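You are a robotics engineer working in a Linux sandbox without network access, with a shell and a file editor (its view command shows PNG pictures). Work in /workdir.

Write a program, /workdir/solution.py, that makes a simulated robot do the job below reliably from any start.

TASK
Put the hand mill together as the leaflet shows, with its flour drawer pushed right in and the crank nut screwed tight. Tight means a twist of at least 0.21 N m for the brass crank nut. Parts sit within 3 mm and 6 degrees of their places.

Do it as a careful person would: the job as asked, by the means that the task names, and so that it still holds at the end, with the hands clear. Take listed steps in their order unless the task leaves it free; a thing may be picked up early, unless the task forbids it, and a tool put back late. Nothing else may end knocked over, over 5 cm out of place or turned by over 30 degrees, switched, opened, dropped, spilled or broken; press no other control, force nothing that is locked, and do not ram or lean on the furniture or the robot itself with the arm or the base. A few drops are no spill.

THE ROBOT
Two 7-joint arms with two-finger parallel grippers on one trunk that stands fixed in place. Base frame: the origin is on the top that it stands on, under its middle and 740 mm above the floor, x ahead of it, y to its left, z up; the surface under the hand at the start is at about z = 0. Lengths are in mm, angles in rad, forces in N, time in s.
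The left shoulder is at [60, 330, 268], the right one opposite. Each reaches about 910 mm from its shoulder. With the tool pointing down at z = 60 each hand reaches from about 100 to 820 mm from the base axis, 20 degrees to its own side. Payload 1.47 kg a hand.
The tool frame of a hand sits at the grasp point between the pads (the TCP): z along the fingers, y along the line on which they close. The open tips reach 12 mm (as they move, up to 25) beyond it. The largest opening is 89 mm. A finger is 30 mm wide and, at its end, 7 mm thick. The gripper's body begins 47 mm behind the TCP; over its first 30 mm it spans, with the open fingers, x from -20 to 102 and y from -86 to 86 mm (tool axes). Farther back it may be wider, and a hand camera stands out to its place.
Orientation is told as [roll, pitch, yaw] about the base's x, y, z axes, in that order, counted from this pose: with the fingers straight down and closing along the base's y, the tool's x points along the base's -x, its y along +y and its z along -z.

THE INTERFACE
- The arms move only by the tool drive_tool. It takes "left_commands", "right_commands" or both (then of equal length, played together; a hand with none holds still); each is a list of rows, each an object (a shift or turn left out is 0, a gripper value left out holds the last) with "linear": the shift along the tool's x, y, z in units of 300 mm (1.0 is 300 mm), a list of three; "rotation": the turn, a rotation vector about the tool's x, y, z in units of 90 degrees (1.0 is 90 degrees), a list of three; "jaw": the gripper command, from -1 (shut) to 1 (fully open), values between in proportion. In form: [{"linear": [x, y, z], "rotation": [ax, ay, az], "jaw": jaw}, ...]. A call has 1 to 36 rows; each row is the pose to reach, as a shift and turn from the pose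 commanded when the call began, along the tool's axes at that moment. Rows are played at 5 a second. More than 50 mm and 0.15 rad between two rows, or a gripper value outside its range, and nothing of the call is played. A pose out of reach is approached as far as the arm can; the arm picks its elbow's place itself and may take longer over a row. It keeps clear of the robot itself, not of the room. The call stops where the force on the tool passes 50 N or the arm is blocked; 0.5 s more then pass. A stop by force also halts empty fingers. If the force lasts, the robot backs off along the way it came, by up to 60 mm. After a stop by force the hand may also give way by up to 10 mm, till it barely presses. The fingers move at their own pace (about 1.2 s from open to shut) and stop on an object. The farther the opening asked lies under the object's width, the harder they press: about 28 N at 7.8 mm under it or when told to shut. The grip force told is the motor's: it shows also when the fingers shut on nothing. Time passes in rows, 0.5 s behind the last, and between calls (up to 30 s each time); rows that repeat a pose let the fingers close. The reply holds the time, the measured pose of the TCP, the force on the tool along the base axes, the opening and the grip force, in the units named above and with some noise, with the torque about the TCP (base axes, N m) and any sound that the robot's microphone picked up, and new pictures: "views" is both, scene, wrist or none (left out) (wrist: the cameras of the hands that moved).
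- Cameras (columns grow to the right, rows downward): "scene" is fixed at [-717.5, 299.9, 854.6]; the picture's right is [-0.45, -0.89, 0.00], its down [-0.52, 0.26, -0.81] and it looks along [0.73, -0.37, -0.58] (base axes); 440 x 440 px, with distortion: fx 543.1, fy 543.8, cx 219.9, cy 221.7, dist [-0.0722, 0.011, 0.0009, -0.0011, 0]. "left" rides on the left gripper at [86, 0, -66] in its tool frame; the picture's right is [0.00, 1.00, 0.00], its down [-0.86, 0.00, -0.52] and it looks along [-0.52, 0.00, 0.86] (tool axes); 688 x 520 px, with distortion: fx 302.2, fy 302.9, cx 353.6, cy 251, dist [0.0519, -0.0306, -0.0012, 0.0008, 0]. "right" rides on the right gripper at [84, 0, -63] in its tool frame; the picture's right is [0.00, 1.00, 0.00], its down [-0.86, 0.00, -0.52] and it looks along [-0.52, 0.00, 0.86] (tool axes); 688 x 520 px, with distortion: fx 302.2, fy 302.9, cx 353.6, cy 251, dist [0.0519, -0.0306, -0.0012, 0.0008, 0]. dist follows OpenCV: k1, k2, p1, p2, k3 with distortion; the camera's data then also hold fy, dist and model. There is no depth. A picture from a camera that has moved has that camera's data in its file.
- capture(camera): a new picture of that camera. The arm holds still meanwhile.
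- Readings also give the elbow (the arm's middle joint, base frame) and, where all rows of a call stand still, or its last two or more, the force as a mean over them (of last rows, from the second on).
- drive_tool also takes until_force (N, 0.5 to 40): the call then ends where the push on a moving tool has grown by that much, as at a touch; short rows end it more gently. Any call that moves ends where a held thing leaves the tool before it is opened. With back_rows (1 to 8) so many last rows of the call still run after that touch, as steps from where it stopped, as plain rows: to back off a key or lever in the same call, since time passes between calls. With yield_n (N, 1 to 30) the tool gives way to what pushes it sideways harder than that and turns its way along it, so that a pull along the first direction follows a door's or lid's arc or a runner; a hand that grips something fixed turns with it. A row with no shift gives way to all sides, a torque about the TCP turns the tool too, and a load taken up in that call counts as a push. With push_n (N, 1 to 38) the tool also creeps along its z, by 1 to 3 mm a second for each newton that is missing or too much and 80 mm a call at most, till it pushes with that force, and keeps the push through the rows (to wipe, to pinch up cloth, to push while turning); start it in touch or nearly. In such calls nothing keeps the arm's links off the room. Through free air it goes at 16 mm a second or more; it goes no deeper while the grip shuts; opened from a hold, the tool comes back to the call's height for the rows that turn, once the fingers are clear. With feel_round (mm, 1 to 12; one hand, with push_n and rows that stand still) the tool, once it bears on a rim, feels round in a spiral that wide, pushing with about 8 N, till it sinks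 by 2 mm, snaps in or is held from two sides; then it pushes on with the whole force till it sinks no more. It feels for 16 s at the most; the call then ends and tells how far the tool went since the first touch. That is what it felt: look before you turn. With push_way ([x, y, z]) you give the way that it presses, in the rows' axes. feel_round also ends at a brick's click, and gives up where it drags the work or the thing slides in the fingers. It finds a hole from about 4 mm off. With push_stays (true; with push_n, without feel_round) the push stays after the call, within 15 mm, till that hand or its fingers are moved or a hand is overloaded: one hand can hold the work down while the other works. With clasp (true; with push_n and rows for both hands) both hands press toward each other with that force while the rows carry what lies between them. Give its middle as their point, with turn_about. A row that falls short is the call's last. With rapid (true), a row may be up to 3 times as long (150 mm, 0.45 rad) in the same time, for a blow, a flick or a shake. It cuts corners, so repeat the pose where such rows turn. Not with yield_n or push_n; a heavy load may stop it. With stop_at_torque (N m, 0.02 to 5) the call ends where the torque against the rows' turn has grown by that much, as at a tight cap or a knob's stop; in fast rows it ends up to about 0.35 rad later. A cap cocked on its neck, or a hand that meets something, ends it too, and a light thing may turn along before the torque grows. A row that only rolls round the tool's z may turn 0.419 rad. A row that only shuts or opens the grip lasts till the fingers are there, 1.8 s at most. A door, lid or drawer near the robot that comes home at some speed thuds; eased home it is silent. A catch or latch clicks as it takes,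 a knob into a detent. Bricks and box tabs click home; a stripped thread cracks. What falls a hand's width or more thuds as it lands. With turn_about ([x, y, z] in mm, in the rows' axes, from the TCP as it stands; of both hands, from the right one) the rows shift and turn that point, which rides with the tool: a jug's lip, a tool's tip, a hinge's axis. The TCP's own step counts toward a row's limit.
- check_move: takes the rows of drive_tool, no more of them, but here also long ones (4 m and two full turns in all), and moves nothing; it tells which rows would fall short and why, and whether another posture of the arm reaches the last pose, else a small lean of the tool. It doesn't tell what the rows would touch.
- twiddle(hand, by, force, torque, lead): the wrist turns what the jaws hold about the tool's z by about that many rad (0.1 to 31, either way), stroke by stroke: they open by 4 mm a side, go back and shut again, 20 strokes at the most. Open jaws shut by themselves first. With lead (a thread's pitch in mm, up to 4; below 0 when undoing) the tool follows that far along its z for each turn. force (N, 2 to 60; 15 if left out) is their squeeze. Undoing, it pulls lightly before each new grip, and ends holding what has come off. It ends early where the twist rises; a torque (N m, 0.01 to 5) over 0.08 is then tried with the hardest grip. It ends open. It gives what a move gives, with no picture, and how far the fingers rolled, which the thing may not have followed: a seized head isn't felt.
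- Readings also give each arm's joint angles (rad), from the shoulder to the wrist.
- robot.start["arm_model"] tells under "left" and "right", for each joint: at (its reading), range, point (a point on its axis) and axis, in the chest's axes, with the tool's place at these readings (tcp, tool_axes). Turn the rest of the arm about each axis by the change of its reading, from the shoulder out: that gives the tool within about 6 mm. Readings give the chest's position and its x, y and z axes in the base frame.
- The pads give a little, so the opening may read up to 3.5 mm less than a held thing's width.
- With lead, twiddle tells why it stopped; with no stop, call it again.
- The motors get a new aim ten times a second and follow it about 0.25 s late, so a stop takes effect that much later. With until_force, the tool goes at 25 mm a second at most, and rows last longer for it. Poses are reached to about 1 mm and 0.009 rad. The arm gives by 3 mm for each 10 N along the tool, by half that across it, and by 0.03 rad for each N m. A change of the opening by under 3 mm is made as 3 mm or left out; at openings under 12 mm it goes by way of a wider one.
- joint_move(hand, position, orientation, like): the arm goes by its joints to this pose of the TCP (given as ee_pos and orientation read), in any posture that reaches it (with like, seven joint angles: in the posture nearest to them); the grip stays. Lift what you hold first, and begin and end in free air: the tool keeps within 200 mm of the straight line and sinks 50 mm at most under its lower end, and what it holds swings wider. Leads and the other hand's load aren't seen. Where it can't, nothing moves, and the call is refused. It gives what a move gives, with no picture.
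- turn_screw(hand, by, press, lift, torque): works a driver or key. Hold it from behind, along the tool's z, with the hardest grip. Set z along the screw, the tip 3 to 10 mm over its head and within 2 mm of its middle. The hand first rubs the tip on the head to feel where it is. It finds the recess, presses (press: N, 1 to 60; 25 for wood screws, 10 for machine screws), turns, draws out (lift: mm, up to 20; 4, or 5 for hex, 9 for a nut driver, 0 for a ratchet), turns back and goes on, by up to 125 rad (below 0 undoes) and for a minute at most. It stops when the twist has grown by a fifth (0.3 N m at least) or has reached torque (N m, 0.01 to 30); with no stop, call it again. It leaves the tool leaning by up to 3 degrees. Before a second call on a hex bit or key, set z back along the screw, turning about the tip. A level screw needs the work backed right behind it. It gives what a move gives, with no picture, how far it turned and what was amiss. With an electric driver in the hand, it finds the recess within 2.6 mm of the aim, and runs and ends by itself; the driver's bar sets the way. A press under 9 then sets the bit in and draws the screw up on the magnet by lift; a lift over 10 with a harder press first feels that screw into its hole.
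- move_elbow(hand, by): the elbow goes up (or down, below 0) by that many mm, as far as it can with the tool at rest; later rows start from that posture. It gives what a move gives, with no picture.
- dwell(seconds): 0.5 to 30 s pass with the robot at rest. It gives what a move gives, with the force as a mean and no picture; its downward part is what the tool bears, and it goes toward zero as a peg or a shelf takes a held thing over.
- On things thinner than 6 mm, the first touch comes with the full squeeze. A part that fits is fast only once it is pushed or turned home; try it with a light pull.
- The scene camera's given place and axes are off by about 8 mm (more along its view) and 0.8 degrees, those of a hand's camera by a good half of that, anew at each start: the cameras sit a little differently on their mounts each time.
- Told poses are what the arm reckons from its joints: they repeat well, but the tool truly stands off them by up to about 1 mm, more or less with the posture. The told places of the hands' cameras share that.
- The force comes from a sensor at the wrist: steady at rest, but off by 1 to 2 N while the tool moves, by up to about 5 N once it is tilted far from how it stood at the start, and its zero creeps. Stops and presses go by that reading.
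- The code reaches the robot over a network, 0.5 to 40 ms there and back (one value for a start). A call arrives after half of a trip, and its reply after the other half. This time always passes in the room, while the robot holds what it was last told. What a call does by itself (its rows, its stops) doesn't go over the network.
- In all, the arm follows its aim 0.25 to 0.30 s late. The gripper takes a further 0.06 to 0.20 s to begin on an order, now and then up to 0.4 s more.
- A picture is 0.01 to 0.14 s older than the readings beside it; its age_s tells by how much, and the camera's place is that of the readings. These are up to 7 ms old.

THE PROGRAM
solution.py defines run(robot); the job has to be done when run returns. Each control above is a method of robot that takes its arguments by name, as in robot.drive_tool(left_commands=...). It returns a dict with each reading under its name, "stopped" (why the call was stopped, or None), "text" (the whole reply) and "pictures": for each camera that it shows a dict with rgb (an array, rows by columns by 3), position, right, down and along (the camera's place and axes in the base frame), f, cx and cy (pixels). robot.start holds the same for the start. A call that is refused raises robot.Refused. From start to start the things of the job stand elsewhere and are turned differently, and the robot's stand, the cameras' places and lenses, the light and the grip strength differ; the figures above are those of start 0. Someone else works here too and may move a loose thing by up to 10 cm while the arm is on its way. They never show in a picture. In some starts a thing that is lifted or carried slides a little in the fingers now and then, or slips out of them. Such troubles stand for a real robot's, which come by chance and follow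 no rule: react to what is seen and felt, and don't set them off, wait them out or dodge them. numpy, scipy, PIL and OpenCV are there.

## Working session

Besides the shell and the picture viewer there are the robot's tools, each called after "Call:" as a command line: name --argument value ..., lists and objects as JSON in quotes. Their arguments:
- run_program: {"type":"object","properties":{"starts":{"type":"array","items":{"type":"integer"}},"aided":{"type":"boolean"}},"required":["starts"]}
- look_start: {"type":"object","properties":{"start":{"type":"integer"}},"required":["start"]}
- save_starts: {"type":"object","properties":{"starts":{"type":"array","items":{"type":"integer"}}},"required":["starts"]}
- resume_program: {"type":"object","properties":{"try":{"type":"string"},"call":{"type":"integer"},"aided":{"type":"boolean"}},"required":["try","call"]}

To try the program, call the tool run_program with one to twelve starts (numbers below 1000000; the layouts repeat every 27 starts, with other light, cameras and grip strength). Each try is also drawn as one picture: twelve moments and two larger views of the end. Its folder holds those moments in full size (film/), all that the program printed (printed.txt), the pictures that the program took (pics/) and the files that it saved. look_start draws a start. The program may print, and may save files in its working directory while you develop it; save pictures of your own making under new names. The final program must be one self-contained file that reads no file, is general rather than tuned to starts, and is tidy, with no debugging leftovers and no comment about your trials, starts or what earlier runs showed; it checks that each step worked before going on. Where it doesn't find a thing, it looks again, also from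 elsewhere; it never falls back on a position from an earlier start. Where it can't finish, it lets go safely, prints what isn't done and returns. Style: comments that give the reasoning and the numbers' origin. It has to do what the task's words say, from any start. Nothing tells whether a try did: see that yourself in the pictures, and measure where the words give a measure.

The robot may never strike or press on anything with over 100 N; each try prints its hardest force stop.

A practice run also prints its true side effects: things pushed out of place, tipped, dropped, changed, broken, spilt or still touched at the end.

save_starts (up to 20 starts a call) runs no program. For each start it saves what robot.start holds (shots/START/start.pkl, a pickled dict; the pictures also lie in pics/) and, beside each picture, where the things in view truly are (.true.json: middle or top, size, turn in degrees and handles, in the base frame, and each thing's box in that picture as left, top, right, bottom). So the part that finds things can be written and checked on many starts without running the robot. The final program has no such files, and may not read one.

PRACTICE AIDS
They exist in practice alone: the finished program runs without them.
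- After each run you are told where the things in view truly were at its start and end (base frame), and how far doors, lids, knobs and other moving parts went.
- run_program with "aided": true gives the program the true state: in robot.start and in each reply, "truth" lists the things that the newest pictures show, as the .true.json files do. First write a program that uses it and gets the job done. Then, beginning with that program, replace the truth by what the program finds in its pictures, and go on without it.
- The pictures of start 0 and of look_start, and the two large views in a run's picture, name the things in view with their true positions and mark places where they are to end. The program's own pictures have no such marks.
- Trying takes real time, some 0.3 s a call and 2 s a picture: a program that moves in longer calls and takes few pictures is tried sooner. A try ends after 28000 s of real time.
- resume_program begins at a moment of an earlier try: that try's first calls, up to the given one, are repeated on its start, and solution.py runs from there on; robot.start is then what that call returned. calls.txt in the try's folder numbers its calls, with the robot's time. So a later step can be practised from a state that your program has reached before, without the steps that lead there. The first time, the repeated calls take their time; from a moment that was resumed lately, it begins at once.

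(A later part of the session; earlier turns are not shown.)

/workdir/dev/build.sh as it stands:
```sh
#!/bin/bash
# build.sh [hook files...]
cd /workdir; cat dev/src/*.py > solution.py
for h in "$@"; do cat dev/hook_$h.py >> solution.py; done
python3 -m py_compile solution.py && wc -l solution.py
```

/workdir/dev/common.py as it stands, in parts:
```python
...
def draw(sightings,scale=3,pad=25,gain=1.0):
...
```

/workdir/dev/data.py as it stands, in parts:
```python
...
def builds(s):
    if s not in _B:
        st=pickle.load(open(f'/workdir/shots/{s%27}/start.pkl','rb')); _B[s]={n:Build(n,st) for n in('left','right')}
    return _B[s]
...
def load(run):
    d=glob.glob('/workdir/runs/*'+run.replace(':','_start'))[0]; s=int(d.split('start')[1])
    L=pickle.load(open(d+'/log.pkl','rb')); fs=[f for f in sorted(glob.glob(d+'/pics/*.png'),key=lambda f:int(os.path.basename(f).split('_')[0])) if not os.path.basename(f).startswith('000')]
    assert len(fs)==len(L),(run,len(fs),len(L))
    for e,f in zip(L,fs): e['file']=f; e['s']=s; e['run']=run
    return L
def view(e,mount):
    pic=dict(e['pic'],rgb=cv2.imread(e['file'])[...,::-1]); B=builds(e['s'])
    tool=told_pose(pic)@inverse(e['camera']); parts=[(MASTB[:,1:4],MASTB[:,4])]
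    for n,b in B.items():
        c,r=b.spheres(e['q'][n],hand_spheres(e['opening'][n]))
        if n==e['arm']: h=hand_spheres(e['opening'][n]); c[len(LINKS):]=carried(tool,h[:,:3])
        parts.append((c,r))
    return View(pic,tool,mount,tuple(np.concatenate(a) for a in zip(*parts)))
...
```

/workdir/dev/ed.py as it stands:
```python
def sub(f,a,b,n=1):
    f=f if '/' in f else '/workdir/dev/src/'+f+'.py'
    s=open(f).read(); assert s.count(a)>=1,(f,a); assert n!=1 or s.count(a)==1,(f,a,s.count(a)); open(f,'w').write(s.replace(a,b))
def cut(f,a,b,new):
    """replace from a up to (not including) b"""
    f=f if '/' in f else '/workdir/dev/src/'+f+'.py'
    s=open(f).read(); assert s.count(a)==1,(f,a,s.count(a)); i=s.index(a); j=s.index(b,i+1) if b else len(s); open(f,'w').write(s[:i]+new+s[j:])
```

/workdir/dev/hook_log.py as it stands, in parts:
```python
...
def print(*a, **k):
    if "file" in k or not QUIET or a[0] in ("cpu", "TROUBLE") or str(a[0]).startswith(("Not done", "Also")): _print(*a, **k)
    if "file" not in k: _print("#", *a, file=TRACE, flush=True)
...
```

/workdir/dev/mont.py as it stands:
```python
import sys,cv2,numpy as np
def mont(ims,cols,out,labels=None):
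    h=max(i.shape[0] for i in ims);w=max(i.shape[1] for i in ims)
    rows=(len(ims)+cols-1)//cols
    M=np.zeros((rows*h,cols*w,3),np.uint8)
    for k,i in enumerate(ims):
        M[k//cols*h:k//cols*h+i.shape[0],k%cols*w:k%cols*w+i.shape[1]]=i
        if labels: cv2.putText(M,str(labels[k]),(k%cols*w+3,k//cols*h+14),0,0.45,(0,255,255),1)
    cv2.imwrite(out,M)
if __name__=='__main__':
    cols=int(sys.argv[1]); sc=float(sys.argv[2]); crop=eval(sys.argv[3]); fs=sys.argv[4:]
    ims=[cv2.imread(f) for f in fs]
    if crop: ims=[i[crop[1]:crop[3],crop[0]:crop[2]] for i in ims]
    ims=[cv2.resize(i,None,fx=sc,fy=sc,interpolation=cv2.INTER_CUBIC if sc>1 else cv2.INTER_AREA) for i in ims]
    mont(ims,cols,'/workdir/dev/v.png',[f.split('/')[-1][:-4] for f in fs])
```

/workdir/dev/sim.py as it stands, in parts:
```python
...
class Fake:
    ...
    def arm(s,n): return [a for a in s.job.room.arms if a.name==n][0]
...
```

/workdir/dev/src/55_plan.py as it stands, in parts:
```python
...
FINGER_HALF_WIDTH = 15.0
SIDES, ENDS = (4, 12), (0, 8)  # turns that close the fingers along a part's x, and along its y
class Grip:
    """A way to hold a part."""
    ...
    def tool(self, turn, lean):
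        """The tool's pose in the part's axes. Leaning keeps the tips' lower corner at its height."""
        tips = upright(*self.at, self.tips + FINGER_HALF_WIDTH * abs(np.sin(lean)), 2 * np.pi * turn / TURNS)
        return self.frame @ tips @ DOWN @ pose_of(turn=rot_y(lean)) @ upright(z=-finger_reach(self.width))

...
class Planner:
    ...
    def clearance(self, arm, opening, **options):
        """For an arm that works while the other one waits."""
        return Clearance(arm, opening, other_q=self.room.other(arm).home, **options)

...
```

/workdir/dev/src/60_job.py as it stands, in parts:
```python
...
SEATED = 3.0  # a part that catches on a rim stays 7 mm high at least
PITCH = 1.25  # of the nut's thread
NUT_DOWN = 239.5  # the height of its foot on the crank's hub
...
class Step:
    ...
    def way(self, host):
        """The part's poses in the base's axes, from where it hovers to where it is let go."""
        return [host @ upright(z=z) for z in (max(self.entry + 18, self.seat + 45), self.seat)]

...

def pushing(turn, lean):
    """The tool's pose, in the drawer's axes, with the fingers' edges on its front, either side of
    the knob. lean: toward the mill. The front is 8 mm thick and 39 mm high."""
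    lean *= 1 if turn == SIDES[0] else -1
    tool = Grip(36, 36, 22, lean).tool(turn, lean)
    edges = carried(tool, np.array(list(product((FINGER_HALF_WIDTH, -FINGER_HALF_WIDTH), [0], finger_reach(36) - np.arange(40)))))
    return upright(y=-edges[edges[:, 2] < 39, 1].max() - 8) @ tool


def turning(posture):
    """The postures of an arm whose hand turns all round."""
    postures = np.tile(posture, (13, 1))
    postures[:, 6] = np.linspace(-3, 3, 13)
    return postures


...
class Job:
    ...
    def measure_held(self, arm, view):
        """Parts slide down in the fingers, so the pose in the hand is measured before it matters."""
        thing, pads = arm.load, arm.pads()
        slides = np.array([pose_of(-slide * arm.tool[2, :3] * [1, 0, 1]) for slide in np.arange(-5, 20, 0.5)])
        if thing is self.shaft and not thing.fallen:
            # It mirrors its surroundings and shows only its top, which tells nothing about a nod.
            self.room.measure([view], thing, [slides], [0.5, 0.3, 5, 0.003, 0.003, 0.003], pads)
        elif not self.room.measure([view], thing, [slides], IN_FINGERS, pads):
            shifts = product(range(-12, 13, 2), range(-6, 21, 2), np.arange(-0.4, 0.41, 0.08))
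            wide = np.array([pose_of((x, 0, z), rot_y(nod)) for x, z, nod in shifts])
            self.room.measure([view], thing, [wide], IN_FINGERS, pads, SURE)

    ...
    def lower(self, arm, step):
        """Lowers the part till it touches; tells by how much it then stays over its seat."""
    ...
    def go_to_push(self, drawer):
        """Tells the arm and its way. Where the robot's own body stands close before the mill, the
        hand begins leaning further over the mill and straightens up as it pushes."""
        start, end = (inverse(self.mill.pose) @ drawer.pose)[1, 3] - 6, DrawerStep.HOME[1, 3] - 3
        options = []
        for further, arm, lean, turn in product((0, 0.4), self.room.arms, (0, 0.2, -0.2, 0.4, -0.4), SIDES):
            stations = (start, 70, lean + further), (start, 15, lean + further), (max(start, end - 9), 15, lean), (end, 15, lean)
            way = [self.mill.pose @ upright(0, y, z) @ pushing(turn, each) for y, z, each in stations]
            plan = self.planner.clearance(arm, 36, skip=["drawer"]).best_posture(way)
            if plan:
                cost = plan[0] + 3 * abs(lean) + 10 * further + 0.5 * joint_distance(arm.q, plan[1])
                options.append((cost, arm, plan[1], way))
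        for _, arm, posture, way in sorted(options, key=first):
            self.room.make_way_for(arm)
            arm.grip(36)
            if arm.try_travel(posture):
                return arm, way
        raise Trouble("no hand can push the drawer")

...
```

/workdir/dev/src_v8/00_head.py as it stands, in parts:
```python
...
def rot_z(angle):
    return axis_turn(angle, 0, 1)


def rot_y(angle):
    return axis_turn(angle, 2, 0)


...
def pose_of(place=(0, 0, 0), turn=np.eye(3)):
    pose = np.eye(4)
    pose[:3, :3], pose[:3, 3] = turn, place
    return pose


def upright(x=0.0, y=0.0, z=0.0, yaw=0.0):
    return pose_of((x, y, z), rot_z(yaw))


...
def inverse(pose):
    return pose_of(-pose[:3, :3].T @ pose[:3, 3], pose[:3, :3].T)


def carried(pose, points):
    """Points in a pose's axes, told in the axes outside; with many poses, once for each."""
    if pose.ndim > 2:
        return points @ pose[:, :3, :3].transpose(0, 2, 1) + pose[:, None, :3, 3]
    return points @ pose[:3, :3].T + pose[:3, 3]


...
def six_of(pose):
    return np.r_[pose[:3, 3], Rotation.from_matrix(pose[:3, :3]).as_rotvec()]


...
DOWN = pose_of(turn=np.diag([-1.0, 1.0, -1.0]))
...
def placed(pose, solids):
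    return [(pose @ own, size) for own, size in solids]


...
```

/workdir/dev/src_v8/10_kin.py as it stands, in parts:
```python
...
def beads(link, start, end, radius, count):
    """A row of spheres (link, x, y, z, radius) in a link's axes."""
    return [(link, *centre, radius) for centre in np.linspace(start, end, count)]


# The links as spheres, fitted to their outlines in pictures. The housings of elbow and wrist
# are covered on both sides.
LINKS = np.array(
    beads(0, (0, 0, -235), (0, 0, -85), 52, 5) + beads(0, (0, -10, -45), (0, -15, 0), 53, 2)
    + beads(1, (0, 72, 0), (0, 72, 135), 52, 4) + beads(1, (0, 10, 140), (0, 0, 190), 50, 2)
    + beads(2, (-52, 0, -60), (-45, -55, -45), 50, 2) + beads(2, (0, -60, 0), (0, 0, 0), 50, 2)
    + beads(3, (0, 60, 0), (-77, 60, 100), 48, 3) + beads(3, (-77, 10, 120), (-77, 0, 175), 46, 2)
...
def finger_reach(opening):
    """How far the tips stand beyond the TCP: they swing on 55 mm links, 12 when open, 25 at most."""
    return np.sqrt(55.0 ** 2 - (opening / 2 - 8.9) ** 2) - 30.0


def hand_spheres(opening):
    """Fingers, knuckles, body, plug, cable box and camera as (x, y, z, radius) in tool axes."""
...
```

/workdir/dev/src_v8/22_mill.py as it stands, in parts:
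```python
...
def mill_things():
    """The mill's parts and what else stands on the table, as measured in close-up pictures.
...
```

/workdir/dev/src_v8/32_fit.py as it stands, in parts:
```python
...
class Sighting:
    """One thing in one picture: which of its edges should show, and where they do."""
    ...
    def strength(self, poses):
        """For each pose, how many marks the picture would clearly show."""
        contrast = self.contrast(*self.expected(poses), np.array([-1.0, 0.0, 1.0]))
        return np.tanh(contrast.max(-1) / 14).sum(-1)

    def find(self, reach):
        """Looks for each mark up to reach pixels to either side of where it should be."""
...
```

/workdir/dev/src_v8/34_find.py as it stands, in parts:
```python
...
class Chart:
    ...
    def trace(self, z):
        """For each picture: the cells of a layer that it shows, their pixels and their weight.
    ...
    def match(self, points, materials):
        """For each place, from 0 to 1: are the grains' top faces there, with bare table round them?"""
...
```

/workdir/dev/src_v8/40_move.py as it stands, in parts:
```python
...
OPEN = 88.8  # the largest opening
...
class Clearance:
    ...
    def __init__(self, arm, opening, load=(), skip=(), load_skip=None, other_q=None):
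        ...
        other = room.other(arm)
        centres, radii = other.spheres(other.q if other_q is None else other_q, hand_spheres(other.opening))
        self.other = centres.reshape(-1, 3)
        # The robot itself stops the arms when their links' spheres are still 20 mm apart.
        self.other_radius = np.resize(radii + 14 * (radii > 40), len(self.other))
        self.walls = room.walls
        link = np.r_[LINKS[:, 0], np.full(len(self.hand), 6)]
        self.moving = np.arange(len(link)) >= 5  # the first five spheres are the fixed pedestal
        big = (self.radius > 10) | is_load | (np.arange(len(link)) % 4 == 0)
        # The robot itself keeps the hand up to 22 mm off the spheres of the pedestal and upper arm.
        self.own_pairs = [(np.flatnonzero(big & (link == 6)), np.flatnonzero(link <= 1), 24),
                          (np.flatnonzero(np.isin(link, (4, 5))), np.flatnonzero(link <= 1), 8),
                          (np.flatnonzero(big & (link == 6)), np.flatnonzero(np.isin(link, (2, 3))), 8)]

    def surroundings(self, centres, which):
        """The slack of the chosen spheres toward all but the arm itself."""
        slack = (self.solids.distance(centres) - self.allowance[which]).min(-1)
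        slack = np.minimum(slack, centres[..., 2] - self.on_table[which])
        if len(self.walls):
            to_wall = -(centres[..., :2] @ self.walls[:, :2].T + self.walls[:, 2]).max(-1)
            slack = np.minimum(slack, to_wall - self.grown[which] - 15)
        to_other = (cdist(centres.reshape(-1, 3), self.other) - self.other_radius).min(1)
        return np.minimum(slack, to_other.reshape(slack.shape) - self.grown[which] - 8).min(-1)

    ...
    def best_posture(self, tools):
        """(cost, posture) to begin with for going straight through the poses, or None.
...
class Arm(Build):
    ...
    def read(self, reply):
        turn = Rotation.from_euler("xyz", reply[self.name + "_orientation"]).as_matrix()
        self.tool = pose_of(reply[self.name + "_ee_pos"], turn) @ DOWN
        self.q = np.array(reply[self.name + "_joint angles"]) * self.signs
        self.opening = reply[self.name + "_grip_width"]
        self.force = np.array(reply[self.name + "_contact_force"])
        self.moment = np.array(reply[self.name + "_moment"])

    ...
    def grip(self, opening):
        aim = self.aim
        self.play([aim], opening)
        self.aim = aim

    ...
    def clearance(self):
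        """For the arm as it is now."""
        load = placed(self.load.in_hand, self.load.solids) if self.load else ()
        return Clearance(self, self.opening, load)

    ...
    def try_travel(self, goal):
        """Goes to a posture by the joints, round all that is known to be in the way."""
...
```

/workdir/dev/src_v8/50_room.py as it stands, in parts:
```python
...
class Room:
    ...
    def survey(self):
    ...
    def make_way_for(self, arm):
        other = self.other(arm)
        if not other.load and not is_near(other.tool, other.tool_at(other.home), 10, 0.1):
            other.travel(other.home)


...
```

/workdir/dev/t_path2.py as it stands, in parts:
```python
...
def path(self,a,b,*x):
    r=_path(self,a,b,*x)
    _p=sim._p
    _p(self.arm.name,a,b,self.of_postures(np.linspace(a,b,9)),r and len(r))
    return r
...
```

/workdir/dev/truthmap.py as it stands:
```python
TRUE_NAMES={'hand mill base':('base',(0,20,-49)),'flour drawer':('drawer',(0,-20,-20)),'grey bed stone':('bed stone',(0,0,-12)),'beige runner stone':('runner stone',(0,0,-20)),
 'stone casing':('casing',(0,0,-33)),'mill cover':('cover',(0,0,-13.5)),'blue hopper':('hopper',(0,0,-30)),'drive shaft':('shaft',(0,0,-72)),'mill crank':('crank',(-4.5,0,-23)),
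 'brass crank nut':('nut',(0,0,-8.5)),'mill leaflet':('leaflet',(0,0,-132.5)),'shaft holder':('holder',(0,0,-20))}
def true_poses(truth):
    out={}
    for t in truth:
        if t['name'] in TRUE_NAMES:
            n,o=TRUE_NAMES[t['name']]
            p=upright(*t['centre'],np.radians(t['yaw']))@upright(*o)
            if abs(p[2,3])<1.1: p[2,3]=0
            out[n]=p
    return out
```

View /workdir/dev/v.png

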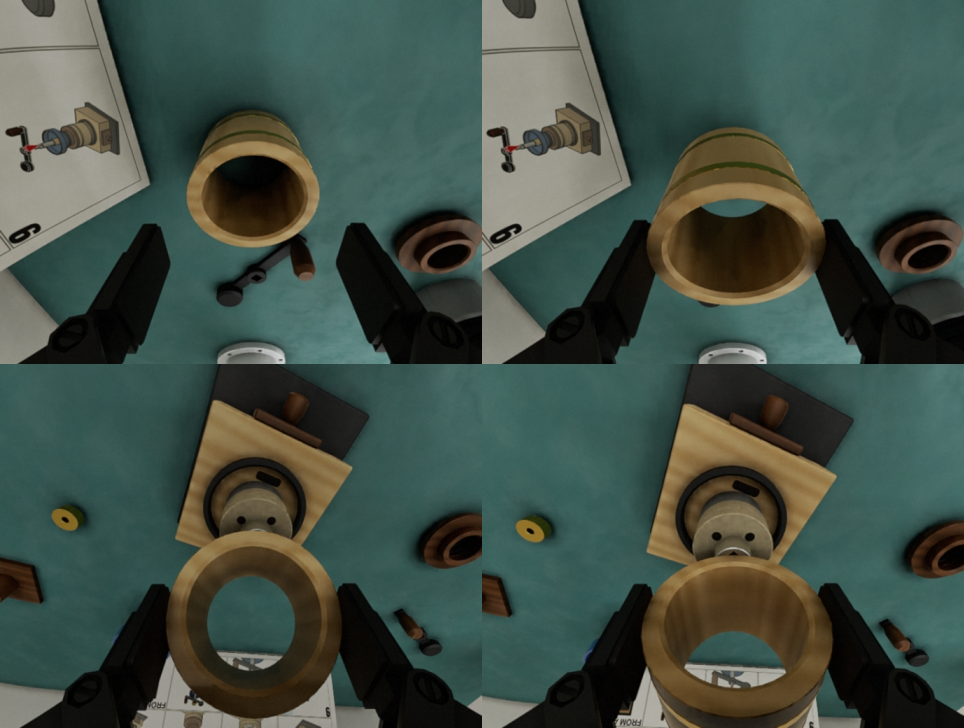

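```bash
cd /workdir/dev; cat data.py | head -60; sed -n 20,60p common.py | head -24
```

```text
from common import *
class FakeRoom: pass
_B={}
def builds(s):
    if s not in _B:
        st=pickle.load(open(f'/workdir/shots/{s%27}/start.pkl','rb')); _B[s]={n:Build(n,st) for n in('left','right')}
    return _B[s]
MASTB=np.array(beads(0, (0, 0, 25), (0, 0, 85), 60, 2) + beads(0, (-5, 0, 110), (-170, 0, 750), 30, 22))
def load(run):
    d=glob.glob('/workdir/runs/*'+run.replace(':','_start'))[0]; s=int(d.split('start')[1])
    L=pickle.load(open(d+'/log.pkl','rb')); fs=[f for f in sorted(glob.glob(d+'/pics/*.png'),key=lambda f:int(os.path.basename(f).split('_')[0])) if not os.path.basename(f).startswith('000')]
    assert len(fs)==len(L),(run,len(fs),len(L))
    for e,f in zip(L,fs): e['file']=f; e['s']=s; e['run']=run
    return L
def view(e,mount):
    pic=dict(e['pic'],rgb=cv2.imread(e['file'])[...,::-1]); B=builds(e['s'])
    tool=told_pose(pic)@inverse(e['camera']); parts=[(MASTB[:,1:4],MASTB[:,4])]
    for n,b in B.items():
        c,r=b.spheres(e['q'][n],hand_spheres(e['opening'][n]))
        if n==e['arm']: h=hand_spheres(e['opening'][n]); c[len(LINKS):]=carried(tool,h[:,:3])
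        parts.append((c,r))
    return View(pic,tool,mount,tuple(np.concatenate(a) for a in zip(*parts)))
def scene_of(e):
    """things at their true poses for this picture; the held one in hand"""
    T=mill_things(); TP=true_poses([t for t in e['all_truth'].values() if t['tilt']<3])
    for n,p in TP.items(): T[n].pose=p
    if e['load']:
        n,ih=e['load']; th=T[n]; ih=ih.copy(); now=true_poses(e['truth']).get(n)
        if now is not None: ih=upright(z=(inverse(e['tool'])@now)[2,3]-ih[2,3])@ih
        th.in_hand=ih; th.pose=None
    return T
def sight(v,T,th):
    oth=[s for o in T.values() if o is not th and (o.pose is not None or o.held) for s in placed(v.tool@o.in_hand if o.held else o.pose,o.solids)]
    return Sighting(v,th,oth)
    px=np.concatenate([s.expected(s.pose)[0] for s in sightings if len(s.edges)] or [np.array([[344,260.]])])
    x0,y0=np.maximum(px.min(0)-pad,0).astype(int); x1,y1=(px.max(0)+pad).astype(int)
    im=np.clip(v.smooth[y0:y1,x0:x1,::-1]*gain,0,255).astype(np.uint8)
    if scale>20: scale=scale/max(im.shape[:2])
    im=cv2.resize(im,None,fx=scale,fy=scale,interpolation=cv2.INTER_CUBIC)
    for s in sightings:
        if not len(s.edges): continue
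        p,_=s.expected(s.pose)
        ok=(np.abs(s.misses()[0])<1)&(s.weight>0.1) if hasattr(s,'found') else np.zeros(len(p),bool)
        for q,o in zip(p,ok):
            cv2.circle(im,tuple((((q-[x0,y0]+0.5)*scale-0.5)*16).round().astype(int)),20,(0,255,0) if o else (255,0,255),-1,cv2.LINE_AA,4)
    return im
def finger_fit(views):
    import copy
    v=copy.copy(views[0]); v.smooth=np.max([w.smooth for w in views],0); v.rgb=v.smooth; v.sight=np.full_like(v.sight,1e4)
    f=open_fingers(); s=Sighting(v,f)
    q=fit([s],{f:RIGID},reaches=(40,25,12,6,3),calibrate=True)
    return s,q
def rectify(v,pose,z,half,res=0.2,cx=0,cy=0,grid=10,gain=1):
    xs=np.arange(-half,half,res)
    P=grid_points(xs+cx,xs+cy,z).transpose(1,0,2)[::-1]
    im=np.clip(v.sample(v.smooth,v.project(carried(pose,P)))[...,::-1]*gain,0,255).astype(np.uint8).copy()
    for g in np.arange(-200,201,grid):
        i=int(round((g-cx+half)/res)); j=len(xs)-1-int(round((g-cy+half)/res))
```

```bash
cd /workdir/dev; export OMP_NUM_THREADS=1; cat > /tmp/t.py <<'E'
import sys; sys.path.insert(0,'/workdir/dev')
from data import *
L=load('033:15'); ims=[]
for c in (172,181,208):
    e=[x for x in L if x['call']==c][0]; v=view(e,e['mount']); th=mill_things()['casing']; th.in_hand=e['load'][1]
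    print([ (t['centre'],t['tilt']) for t in e['truth'] if 'casing' in t['name']], (v.tool@th.in_hand@upright(z=33))[:3,3])
    s=Sighting(v,th); s.find(3); ims.append(draw([s],300,gain=1.5)); 
    pads=inverse(th.in_hand)@upright(z=finger_reach(84)-6)
    best=[]
    for nod in np.arange(-1.5,1.51,0.1):
        th.in_hand=e['load'][1]@pads@pose_of(turn=rot_y(nod))@inverse(pads); s=Sighting(v,th)
        if len(s.edges)<8: continue
        P=np.array([pose_of(v.tool[:3,:3]@[x,0,z]) for x in range(-30,31,2) for z in range(-20,31,2)])
        st=s.strength(P@s.pose); k=st.argmax(); best.append((round(st[k]),len(s.edges),round(nod,1),(v.tool[:3,:3].T@P[k][:3,3]).round()))
    print(sorted(best,key=first)[::-1][:3])
cv2.imwrite('v.png',mont(ims,3))
E
python3 /tmp/t.py
```

```text
[([360.0, 35.0, 73.0], 0)] [359.38  35.21  96.41]
[(49, 69, np.float64(0.0), array([ 0., -0., 24.])), (34, 69, np.float64(0.1), array([-6., -0., 24.])), (33, 83, np.float64(-1.4), array([-14.,  -0.,  12.]))]
[([327.0, -245.0, 167.0], 57)] [ 312.31 -262.38  180.17]
[(36, 77, np.float64(-1.3), array([-20.,   0.,  20.])), (35, 51, np.float64(-0.4), array([-12.,   0.,  28.])), (34, 60, np.float64(-1.2), array([-18.,   0.,  14.]))]
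[([324.0, -241.0, 168.0], 90)] [ 307.93 -261.01  160.38]
[(35, 85, np.float64(-1.5), array([-22.,  -0.,  -0.])), (29, 69, np.float64(0.0), array([-6.,  0., 26.])), (27, 83, np.float64(-1.4), array([-22.,  -0.,  -0.]))]Traceback (most recent call last):
  File "/tmp/t.py", line 16, in <module>
    cv2.imwrite('v.png',mont(ims,3))
                        ~~~~^^^^^^^
TypeError: mont() missing 1 required positional argument: 'out'
```

View /workdir/dev/v.png

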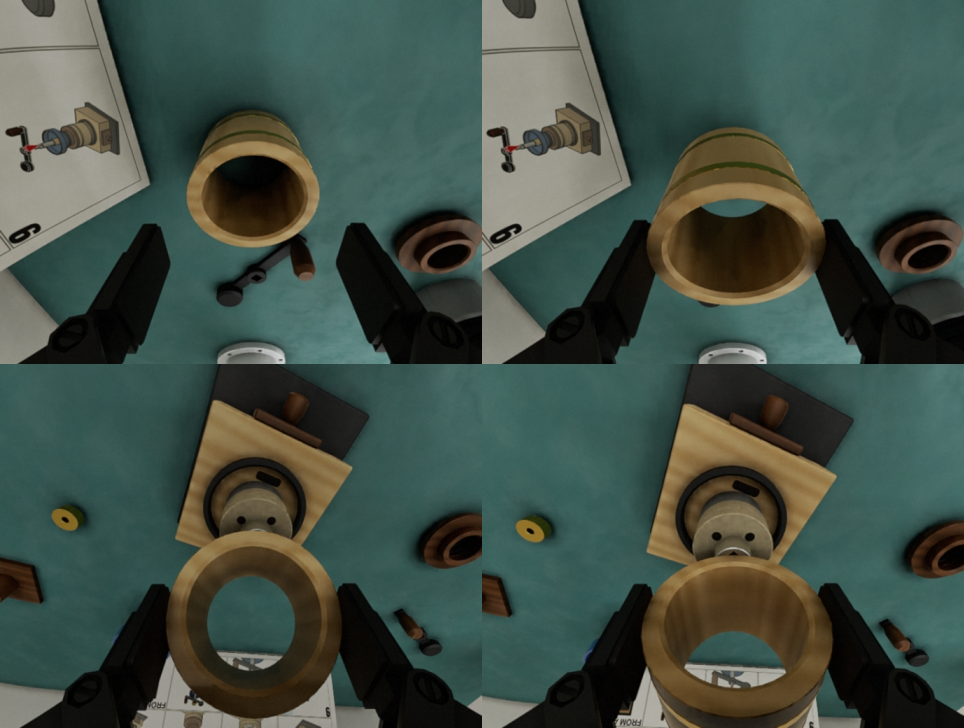

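```bash
cd /workdir/dev; cat > /tmp/t.py <<'E'
import glob,re,collections,numpy as np
S=collections.defaultdict(list); H=collections.defaultdict(list); SL=collections.defaultdict(list)
seat={'bed stone':62,'runner stone':86,'casing':62,'cover':121,'hopper':134,'shaft':110,'crank':228}
for d in sorted(glob.glob('/workdir/runs/0[23]*')):
    try: T=open(d+'/trace.txt').read().splitlines()
    except: continue
    for l in T:
        m=re.match(r'# (.*) sits \[(.*)\]',l)
        if m and m[1] in seat:
            v=np.array(m[2].split(),float); S[m[1]].append((round(v[2]-seat[m[1]],1),round(np.hypot(*v[:2]),1)))
        m=re.match(r'# +m measure_held (.*) ([\d.]+) \[(.*)\] \[',l)
        if m:
            H[m[1]].append(float(m[2])); z=float(m[3].split()[2])
            if z>3: SL[m[1]].append(z)
for k,v in S.items(): print(k,'z',sorted(x[0] for x in v)[::3]+[max(x[0] for x in v)],'xy max',max(x[1] for x in v))
for k,v in H.items(): print(k,len(v),'zeros',sum(x==0 for x in v),np.percentile([x for x in v if x],[10,50]).round(2),'slides',sorted(SL[k]))
E
python3 /tmp/t.py | sed 's/np.float64//g; s/[()]//g'; awk '/^# plan shaft/{f=1} f' ../runs/033_start15/trace.txt | sed -E "s/ +/ /g" | cut -c1-220 | grep -v "leg<" | head -16
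```

```text
bed stone z [0.1, 0.4, 0.6, 0.6] xy max 0.9
runner stone z [0.1, 0.6, 1.1, 1.2] xy max 1.1
casing z [-0.7, -0.1, 0.2, 0.2] xy max 1.0
cover z [-1.0, -0.1, 0.2, 0.5] xy max 1.3
hopper z [0.3, 0.6, 0.9, 1.0] xy max 4.0
shaft z [0.0, 0.0, 0.0, 0.0] xy max 2.7
crank z [-0.8, 0.3, 1.5, 1.5] xy max 5.4
drawer 48 zeros 2 [0.64 0.86] slides [4.4, 5.9, 9.6]
bed stone 39 zeros 0 [0.77 0.92] slides [6.8]
runner stone 35 zeros 0 [0.69 0.73] slides []
casing 102 zeros 47 [0.6  0.76] slides [15.4]
cover 33 zeros 0 [0.7  0.88] slides [6.9]
hopper 32 zeros 1 [0.84 0.9 ] slides [17.4]
shaft 30 zeros 2 [0.53 0.94] slides [3.2, 3.7, 7.2, 13.5]
crank 29 zeros 0 [0.65 0.74] slides [6.0, 6.2]
nut 29 zeros 0 [0.61 0.88] slides [5.8]
# plan shaft (np.float64(1.1), 'right', np.float64(0.0), array([-0.06, 0.61, -0.05, 1.29, 0.03, 1.24, -0.31])) False
391 t=696.4 r play<grip<pick<_pick2 1 aim [ 310.3 -262.4 242.5] off [-0.3 -0.1 0.2] [0. 0. 0.] F [-0.2 -0.1 -0.6] M [ 0.01 -0.04 0. ] w 34.6 
# m check holder 0.82 [-2.2 1.2 -0.4] [ 0. -0. 0.]
395 t=701.2 r play<straight<go<close_on 1 aim [ 691.6 -387.7 193. ] off [-0.4 -0.1 -0.1] [-0. -2. -4.] F [-0.3 -0.1 -0.5] M [ 0.01 -0.06 0.01] w 34.6 
396 t=704.9 r play<straight<close_on<pick 16 {'until_force': 5.0} aim [ 691.6 -387.7 133. ] off [-0.1 -0.8 0.2] [-0. -2. -4.] F [-0.3 -0.1 -0.4] M [ 0.01 -0.08 0.01] w 34.6 
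397 t=706.3 r play<grip<close_on<pick 1 aim [ 691.6 -387.7 133. ] off [-0.2 -0.8 0.2] [-0. -2. -4.] F [-0.4 0. -0.3] M [ 0. -0.07 0.01] w 14.4 
398 t=707.9 r play<straight<go<pick 8 aim [ 691.6 -387.7 193. ] off [-0.4 -0.9 20.5] [-0. -2. -4.] F [-0.1 -0.1 -2.4] M [ 0. -0.04 0.01] w 7.2 stopped in row 6 (right hand): the held thing left the tool; the commanded po
# TROUBLE shaft the shaft slipped out of the fingers
399 t=709.1 r play<grip<recover<_recover2 1 aim [ 691. -386.9 172.5] off [ 0.4 0.2 -0.7] [0. 0. 0.] F [-0.2 -0.2 -0.7] M [ 0.01 -0.06 0.01] w 22.7 
400 t=711.6 r play<rise<recover<_recover2 3 {'until_force': 15} aim [ 691. -386.9 202.5] off [ 0.2 -0.2 0.6] [0. 0. 0.] F [-0.4 -0.2 -0.8] M [ 0.03 -0.08 0.01] w 22.7 
# m check holder 0.74 [ 0.8 -0.7 -0.2] [ 0. -0. -0.]
# m check nut 1.0 [ 0.4 -0.2 0. ] [ 0. 0. -0.]
# found shaft [ 123. -323. 11.] err [-641. 74. -71.] tilt 92/0
# TROUBLE -> shaft [ 123. -323. 11.] err [-641. 74. -71.] tilt 92/0 call 442
# plan shaft None None
# TROUBLE shaft no hand can get at the shaft
```

```bash
cd /workdir/dev; cat > hook_body.py <<'E'


def run(robot):
    import re, pickle
    room = Room(robot); room.survey()
    out = []; arm = room.arms[0]; room.make_way_for(arm); shown = 0
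    for opening in (36, 70):
      arm.grip(opening)
      for yaw, lean in ((0, 0), (0, .4), (0, .8), (0, -.4), (np.pi, 0), (np.pi, -.4), (np.pi, -.8), (np.pi / 2, 0), (np.pi / 2, .4), (0.7, .4)):
        bearing = -0.3
        def tool(r, z): return upright(*(arm.shoulder * [1, 1, 0] + rot_z(bearing) @ [r, 0, z]), bearing + yaw) @ DOWN @ pose_of(turn=rot_y(lean))
        plan = arm.clearance().best_posture([tool(280, 200), tool(220, 150)])
        if not plan or not arm.try_travel(plan[1]): print("skip", yaw, lean); continue
        line = []
        for z in (35, 60, 85, 110, 135, 170):
            rows = []
            for p in [tool(240, z)] + [tool(r, z) for r in range(200, 60, -4)]:
                six = six_of(inverse(arm.aim) @ p); rows.append({"linear": (six[:3] / 300).tolist(), "rotation": (six[3:] / (np.pi / 2)).tolist()})
            r = robot.check_move(right_commands=rows)
            text = r["text"]
            if shown < 1: print(text[:500]); shown += 1
            m = re.search(r"row (\d+): ([^;]*); short by ([\d.]+) mm", text)
            stop = m and 200 - 4 * (int(m[1]) - 2) + float(m[3])
            out.append((opening, yaw, lean, z, stop, m and m[2], m and tool(stop, z), arm.q, text))
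            line.append((stop, m and m[2][-5:]))
        print(opening, round(yaw, 1), lean, line)
    pickle.dump(out, open("body.pkl", "wb"))
E
./build.sh body
```

```text
2777 solution.py
```

Call:
run_program --starts '[1]' --aided true

```text
start 1: the program ran to its end; ended at 84 s after 53 calls; force stops 0; side effects: none; picture: runs/034_start1/film.png
truly, at the start (base frame, mm): hand mill base middle [430.0, 124.0, 49.0], turned 52.0 degrees; flour drawer middle [301.0, 328.0, 20.0], turned -159.0 degrees; grey bed stone middle [357.0, -47.0, 12.0], turned -70.0 degrees; stone casing middle [598.0, 230.0, 33.0], turned 165.0 degrees; mill cover middle [478.0, 356.0, 14.0], turned -85.0 degrees; blue hopper middle [198.0, 106.0, 30.0], turned 66.0 degrees; drive shaft middle [134.0, -204.0, 80.0], turned -138.0 degrees; mill crank middle [599.0, 434.0, 23.0], turned -64.0 degrees; brass crank nut middle [251.0, -110.0, 9.0], turned 88.0 degrees; mill leaflet middle [570.0, -88.0, 133.0], turned -133.0 degrees
truly, at the end (base frame, mm): hand mill base middle [430.0, 124.0, 49.0], turned 52.0 degrees; flour drawer middle [301.0, 328.0, 20.0], turned -159.0 degrees; grey bed stone middle [357.0, -47.0, 12.0], turned -70.0 degrees; stone casing middle [598.0, 230.0, 33.0], turned 165.0 degrees; mill cover middle [478.0, 356.0, 14.0], turned -85.0 degrees; blue hopper middle [198.0, 106.0, 30.0], turned 66.0 degrees; drive shaft middle [134.0, -204.0, 80.0], turned -138.0 degrees; mill crank middle [599.0, 434.0, 23.0], turned -64.0 degrees; brass crank nut middle [251.0, -110.0, 9.0], turned 88.0 degrees; shaft holder middle [134.0, -204.0, 20.0], turned -138.0 degrees; mill leaflet middle [572.0, -85.0, 133.0], turned -133.0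 degrees
skip 0 0
skip 0 0.4
skip 0 0.8
right hand would fall short: row 2, 3, 4, 5, 6, 7, 8, 9, 10, 11, 12, 13, 14, 15, 16, 17, 18, 19, 20, 21, 22, 23, 24, 25, 26, 27, 28, 29, 30, 31, 32, 33, 34, 35, 36 (row 2: the arm would meet the robot's body; short by 17.0 mm and 0.0 rad; no clear posture reaches the last pose from here)
36 0 -0.4 [(217.0, ' body'), (209.0, ' body'), (208.0, ' body'), (208.0, ' body'), (199.0, ' body'), (200.0, ' body')]
skip 3.141592653589793 0
skip 3.141592653589793 -0.4
skip 3.141592653589793 -0.8
skip 1.5707963267948966 0
36 1.6 0.4 [(152.0, ' body'), (141.0, ' body'), (141.0, ' body'), (141.0, ' body'), (133.0, ' body'), (131.0, ' body')]
skip 0.7 0.4
skip 0 0
skip 0 0.4
skip 0 0.8
70 0 -0.4 [(217.0, ' body'), (209.0, ' body'), (208.0, ' body'), (208.0, ' body'), (199.0, ' body'), (200.0, ' body')]
skip 3.141592653589793 0
skip 3.141592653589793 -0.4
skip 3.141592653589793 -0.8
skip 1.5707963267948966 0
skip 1.5707963267948966 0.4
skip 0.7 0.4
```

```bash
cd /workdir/dev; sed -i 's/for opening in (36, 70):/for opening in (36,):/; s/\[tool(280, 200), tool(220, 150)\]/[tool(330, 330)]/; s/\[tool(240, z)\] + \[tool(r, z) for r in range(200, 60, -4)\]/[tool(330, z)] + [tool(r, z) for r in range(260, 60, -6)]/; s/200 - 4 \* (int/260 - 6 * (int/; s/for z in (35, 60, 85, 110, 135, 170)/for z in (30, 60, 90, 120, 160, 210, 270)/; s/(0.7, .4))/(0.7, .4), (0.7, 0), (2.4, 0), (2.4, -.4), (-np.pi \/ 2, 0), (-0.7, 0), (-2.4, 0), (np.pi, .4))/; s/line.append((stop, m and m\[2\]\[-5:\]))/line.append(stop if m and m[2].endswith("body") else m and m[2][-12:])/; s/shown < 1/shown < 0/' hook_body.py; ./build.sh body
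```

```text
2777 solution.py
```

Call:
run_program --starts '[1]' --aided true

```text
start 1: the program ran to its end; ended at 59 s after 22 calls; force stops 0; side effects: none; picture: runs/035_start1/film.png
truly, at the start (base frame, mm): hand mill base middle [430.0, 124.0, 49.0], turned 52.0 degrees; flour drawer middle [301.0, 328.0, 20.0], turned -159.0 degrees; grey bed stone middle [357.0, -47.0, 12.0], turned -70.0 degrees; stone casing middle [598.0, 230.0, 33.0], turned 165.0 degrees; mill cover middle [478.0, 356.0, 14.0], turned -85.0 degrees; blue hopper middle [198.0, 106.0, 30.0], turned 66.0 degrees; drive shaft middle [134.0, -204.0, 80.0], turned -138.0 degrees; mill crank middle [599.0, 434.0, 23.0], turned -64.0 degrees; brass crank nut middle [251.0, -110.0, 9.0], turned 88.0 degrees; mill leaflet middle [570.0, -88.0, 133.0], turned -133.0 degrees
truly, at the end (base frame, mm): hand mill base middle [430.0, 124.0, 49.0], turned 52.0 degrees; flour drawer middle [301.0, 328.0, 20.0], turned -159.0 degrees; grey bed stone middle [357.0, -47.0, 12.0], turned -70.0 degrees; beige runner stone middle [107.0, 34.0, 20.0], turned 90.0 degrees; stone casing middle [598.0, 230.0, 33.0], turned 165.0 degrees; mill cover middle [478.0, 356.0, 14.0], turned -85.0 degrees; blue hopper middle [198.0, 106.0, 30.0], turned 66.0 degrees; drive shaft middle [134.0, -204.0, 80.0], turned -138.0 degrees; mill crank middle [599.0, 434.0, 23.0], turned -64.0 degrees; brass crank nut middle [251.0, -110.0, 9.0], turned 88.0 degrees; shaft holder middle [134.0, -204.0, 20.0], turned -138.0 degrees; mill leaflet middle [570.0, -88.0, 133.0], turned -133.0 degrees
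skip 0 0
skip 0 0.4
skip 0 0.8
skip 0 -0.4
skip 3.141592653589793 0
skip 3.141592653589793 -0.4
skip 3.141592653589793 -0.8
skip 1.5707963267948966 0
skip 1.5707963267948966 0.4
skip 0.7 0.4
skip 0.7 0
skip 2.4 0
skip 2.4 -0.4
skip -1.5707963267948966 0
skip -0.7 0
skip -2.4 0
skip 3.141592653589793 0.4
```

```bash
cd /workdir/dev; sed -i 's/bearing = -0.3/bearing = 0.0/' hook_body.py; ./build.sh body
```

```text
2777 solution.py
```

Call:
run_program --starts '[17]' --aided true

```text
start 17: the program ran to its end; ended at 105 s after 163 calls; force stops 0; side effects: none; picture: runs/036_start17/film.png
truly, at the start (base frame, mm): hand mill base middle [268.0, -250.0, 49.0], turned -46.0 degrees; flour drawer middle [203.0, -93.0, 20.0], turned -96.0 degrees; grey bed stone middle [591.0, -158.0, 12.0], turned 41.0 degrees; beige runner stone middle [424.0, -361.0, 20.0], turned -93.0 degrees; stone casing middle [372.0, -9.0, 33.0], turned 36.0 degrees; mill cover middle [155.0, 36.0, 14.0], turned -143.0 degrees; blue hopper middle [430.0, -166.0, 30.0], turned 106.0 degrees; drive shaft middle [675.0, -360.0, 80.0], turned -6.0 degrees; mill crank middle [347.0, 181.0, 23.0], turned -33.0 degrees; brass crank nut middle [577.0, -262.0, 9.0], turned -180.0 degrees; mill leaflet middle [654.0, 12.0, 133.0], turned -46.0 degrees; shaft holder middle [675.0, -360.0, 20.0], turned -6.0 degrees
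truly, at the end (base frame, mm): hand mill base middle [268.0, -250.0, 49.0], turned -46.0 degrees; flour drawer middle [203.0, -93.0, 20.0], turned -96.0 degrees; grey bed stone middle [591.0, -158.0, 12.0], turned 41.0 degrees; beige runner stone middle [424.0, -361.0, 20.0], turned -93.0 degrees; stone casing middle [372.0, -9.0, 33.0], turned 36.0 degrees; mill cover middle [155.0, 36.0, 14.0], turned -143.0 degrees; blue hopper middle [430.0, -166.0, 30.0], turned 106.0 degrees; drive shaft middle [675.0, -360.0, 80.0], turned -6.0 degrees; mill crank middle [347.0, 181.0, 23.0], turned -33.0 degrees; brass crank nut middle [577.0, -262.0, 9.0], turned -180.0 degrees; shaft holder middle [675.0, -360.0, 20.0], turned -6.0 degrees
36 0 0 [260.0, 200.0, 187.0, 176.0, 175.0, 169.0, 85.0]
36 0 0.4 [164.0, 146.0, 133.0, 152.0, 158.0, 133.0, 110.0]
36 0 0.8 [101.0, 110.0, 110.0, 100.0, 100.0, 89.0, 103.0]
36 0 -0.4 ['this posture', 289.0, 295.0, 295.0, 259.0, 200.0, 187.0]
36 3.1 0 ['he shoulder)', 'he shoulder)', 'he shoulder)', 'he shoulder)', 127.0, 122.0, 87.0]
36 3.1 -0.4 [104.0, 106.0, 106.0, 96.0, 96.0, 91.0, 94.0]
36 3.1 -0.8 [101.0, 111.0, 111.0, 100.0, 100.0, 95.0, 100.0]
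36 1.6 0 [181.0, 'he shoulder)', 'he shoulder)', 141.0, 137.0, 136.0, 112.0]
36 1.6 0.4 [152.0, 139.0, 140.0, 139.0, 136.0, 137.0, 112.0]
36 0.7 0.4 [125.0, 124.0, 119.0, 122.0, 122.0, 111.0, 104.0]
36 0.7 0 [206.0, 'he shoulder)', 'he shoulder)', 'he shoulder)', 137.0, 139.0, 91.0]
36 2.4 0 ['he shoulder)', 'he shoulder)', 'he shoulder)', 'he shoulder)', 116.0, 115.0, 101.0]
36 2.4 -0.4 [116.0, 120.0, 119.0, 108.0, 108.0, 104.0, 97.0]
36 -1.6 0 ['he shoulder)', 'he shoulder)', 'he shoulder)', 141.0, 137.0, 140.0, 116.0]
36 -0.7 0 ['he shoulder)', 'he shoulder)', 'he shoulder)', 127.0, 127.0, 127.0, 92.0]
36 -2.4 0 ['he shoulder)', 'he shoulder)', 'he shoulder)', 'he shoulder)', 123.0, 118.0, 95.0]
36 3.1 0.4 [227.0, 270.0, 269.0, 'he shoulder)', 'he shoulder)', 161.0, 106.0]
```

```bash
cd /workdir/dev; cat > /tmp/t.py <<'E'
import sys; sys.path.insert(0,'/workdir/dev')
from data import *
B=builds(17)['right']; out=pickle.load(open('/workdir/runs/036_start17/body.pkl','rb'))+pickle.load(open('/workdir/runs/034_start1/body.pkl','rb'))[:12]
h=hand_spheres(OPEN); last=None
for op,yaw,lean,z,stop,why,tool,q,text in out:
    if why and why.endswith('body') and stop<230 and z<215:
        c=carried(tool,h[:,:3]); g=np.hypot(*(c[:,:2]-B.shoulder[:2]).T)-h[:,3]; i=g.argmin()
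        if (yaw,lean)!=last: print(); print(round(yaw,1),lean,end=': '); last=(yaw,lean)
        print(f'{g[i]:.0f}@{c[i,2]:.0f}(r{h[i,3]:.0f})',end=' ')
print()
for p,yaw,lean in (((175.3,-338.3,103),44,.8),((176.3,-334.3,100),28,.8),((182.4,-330.3,64),28,.8),((176.1,-337.3,108),44,.4)):
    tool=upright(*p,np.radians(yaw))@DOWN@pose_of(turn=rot_y(lean)); c=carried(tool,h[:,:3]); g=np.hypot(*(c[:,:2]-B.shoulder[:2]).T)-h[:,3]; i=g.argmin(); print(f'{g[i]:.0f}@{c[i,2]:.0f}(r{h[i,3]:.0f})')
E
python3 /tmp/t.py
```

```text
0 0: 87@148(r21) 74@178(r21) 63@208(r21) 62@248(r21) 56@298(r21) 
0 0.4: 91@129(r21) 73@159(r21) 60@189(r21) 79@219(r21) 85@259(r21) 60@309(r21) 
0 0.8: 70@142(r21) 79@172(r21) 79@202(r21) 69@232(r21) 69@272(r21) 58@322(r21) 
0 -0.4: 60@255(r21) 
3.1 0: 67@258(r22) 62@308(r22) 
3.1 -0.4: 85@135(r22) 87@165(r22) 87@195(r22) 77@225(r22) 77@265(r22) 72@315(r22) 
3.1 -0.8: 96@32(r4) 105@62(r4) 105@92(r4) 95@122(r4) 95@162(r4) 91@212(r4) 
1.6 0: 92@95(r15) 52@185(r15) 48@225(r15) 47@275(r15) 
1.6 0.4: 67@90(r15) 54@120(r15) 55@150(r15) 54@180(r15) 52@220(r15) 53@270(r15) 
0.7 0.4: 70@129(r21) 69@159(r21) 65@189(r21) 68@219(r21) 68@259(r21) 58@309(r21) 
0.7 0: 127@118(r21) 68@248(r21) 70@298(r21) 
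2.4 0: 70@258(r22) 69@308(r22) 
2.4 -0.4: 74@27(r4) 78@57(r4) 77@87(r4) 67@117(r4) 67@157(r4) 63@207(r4) 
-1.6 0: 52@185(r15) 48@225(r15) 51@275(r15) 
-0.7 0: 61@208(r21) 61@248(r21) 61@298(r21) 
-2.4 0: 76@225(r15) 72@308(r22) 
3.1 0.4: 126@120(r22) 60@300(r22) 
0 -0.4: 77@80(r21) 69@105(r21) 68@130(r21) 68@155(r21) 59@180(r21) 60@215(r21) 
1.6 0.4: 66@95(r15) 56@120(r15) 56@145(r15) 56@170(r15) 49@195(r15) 47@230(r15) 
70@105(r4)
84@102(r4)
91@66(r4)
69@207(r21)
```

```bash
cd /workdir/dev; export OMP_NUM_THREADS=1 OPENBLAS_NUM_THREADS=1; cat > /tmp/e.py <<'E'
from ed import *
sub('10_kin','''# The links as spheres, fitted to their outlines in pictures. The housings of elbow and wrist
# are covered on both sides.
LINKS = np.array(
    beads(0, (0, 0, -235), (0, 0, -85), 52, 5) + beads(0, (0, -10, -45), (0, -15, 0), 53, 2)
''','''# The links as spheres, fitted to their outlines in pictures. The housings of elbow and wrist
# are covered on both sides. The pedestal counts as wide as its flange up to 80 mm, as in check_move.
LINKS = np.array(
    beads(0, (0, 0, -243), (0, 0, -208), 63, 2) + beads(0, (0, 0, -160), (0, 0, -85), 52, 3)
    + beads(0, (0, -10, -45), (0, -15, 0), 53, 2)
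''')
cut('40_move','        big = (self.radius > 10) | is_load','    def surroundings(','''        outer = (link == 6) & (self.radius != 7) & ~is_load  # the spheres inside the pads add nothing
        # The robot itself keeps the hand 22 mm off the pedestal and upper arm.
        self.own_pairs = [(np.flatnonzero(outer), np.flatnonzero(link <= 1), 24),
                          (np.flatnonzero(np.isin(link, (4, 5)) | is_load), np.flatnonzero(link <= 1), 8),
                          (np.flatnonzero(outer | is_load), np.flatnonzero(np.isin(link, (2, 3))), 8)]

''')
sub('40_move','''        """For the arm as it is now."""
        load = placed(self.load.in_hand, self.load.solids) if self.load else ()
''','''        """For the arm as it is now. A load may slide on the way, so it also counts as hanging lower."""
        hangs = [upright(z=sag) @ self.load.in_hand for sag in (0, 15)] if self.load else []
        load = [solid for pose in hangs for solid in placed(pose, self.load.solids)]
''')
cut('60_job','def pushing(turn, lean):','def turning(posture):','''def pushing(turn, lean):
    """The tool's pose, in the drawer's axes, with the fingers' edges on its front. lean: toward the
    mill. The front is 8 mm thick and 39 mm high; the knob reaches up to 29 mm."""
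    lean *= 1 if turn == SIDES[0] else -1
    tool = Grip(PUSHING, PUSHING, 31, lean).tool(turn, lean)
    edges = carried(tool, np.array(list(product((FINGER_HALF_WIDTH, -FINGER_HALF_WIDTH), [0], finger_reach(PUSHING) - np.arange(40)))))
    return upright(y=-edges[edges[:, 2] < 39, 1].max() - 8) @ tool


''')
sub('60_job','''PITCH = 1.25''','''PUSHING = 12.0  # the fingers' opening as they push the drawer: they then straddle its knob's top
PITCH = 1.25''')
sub('60_job','self.planner.clearance(arm, 36, skip=["drawer"])','self.planner.clearance(arm, PUSHING, skip=["drawer"])')
sub('60_job','            arm.grip(36)\n','            arm.grip(PUSHING)\n')
sub('60_job','''        return [host @ upright(z=z) for z in (max(self.entry + 18, self.seat + 45), self.seat)]''',
'''        slide = 34 if self.name in ("casing", "shaft") else 18  # how far it may slide and still be held
        return [host @ upright(z=z) for z in (max(self.entry + slide, self.seat + 45), self.seat)]''')
sub('60_job','np.arange(-5, 20, 0.5)','np.arange(-5, np.clip(thing.height - arm.hold.tips, 20, 40), 0.5)')
E
PYTHONPATH=. python3 /tmp/e.py;  (python3 sim.py -v 15 2>&1 | cut -c1-150 | head -4 &); python3 sim.py -v 17 2>&1 | cut -c1-150| head -4; sleep 6; for d in ../runs/02[3-9]* ../runs/030*; do echo -n "$(basename $d) "; grep -E "measure_held casing|casing short" $d/trace.txt | awk '/short/{printf "[%s] ",$4; next}{printf "%s ",$5}'; echo; done 2>/dev/null
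```

```text
    plan drawer (np.float64(6.1), 'right', np.float64(0.4), array([ 2.53, -1.45, -1.36,  2.41, -0.97,  1.8 , -1.99])) False
    apron -2.299187019553713
    pushed 7.000954529169995
    drawer sits [  0.  -70.2  15.    0.    0.    0. ]
    plan drawer (np.float64(5.9), 'right', np.float64(0.4), array([ 0.98, -0.26, -0.2 ,  2.67,  0.31,  1.  , -2.44])) False
    apron -2.2994398537034897
    pushed 7.001278027812026
    drawer sits [  0.  -70.2  15.    0.    0.    0. ]
023_start3 
024_start3 0.84 0.0 0.0 
024_start6 0.84 0.0 0.0 
025_start3 
026_start3 
027_start3 
028_start1 0.8 
028_start11 0.96 
028_start4 0.83 
028_start8 0.8 
029_start25 
029_start26 
030_start25 0.75 0.69 0.56 [7.2] 0.0 0.0 [5.5] 0.0 0.0 0.0 0.0 [7.3] 0.0 0.71 [3.9] 0.73 [3.8] 0.66 0.62 [-0.2] 
030_start26 0.79 0.88 0.72 0.83 [5.3] 0.67 [4.2] 0.76 0.81 [6.1] 0.0 0.0 [3.2] 0.0 0.74 [4.3] 0.76 0.0 0.0 [5.4] 0.0 0.83 [4.2] 0.7 0.77 [4.6] 0.79 [0.2] 
```

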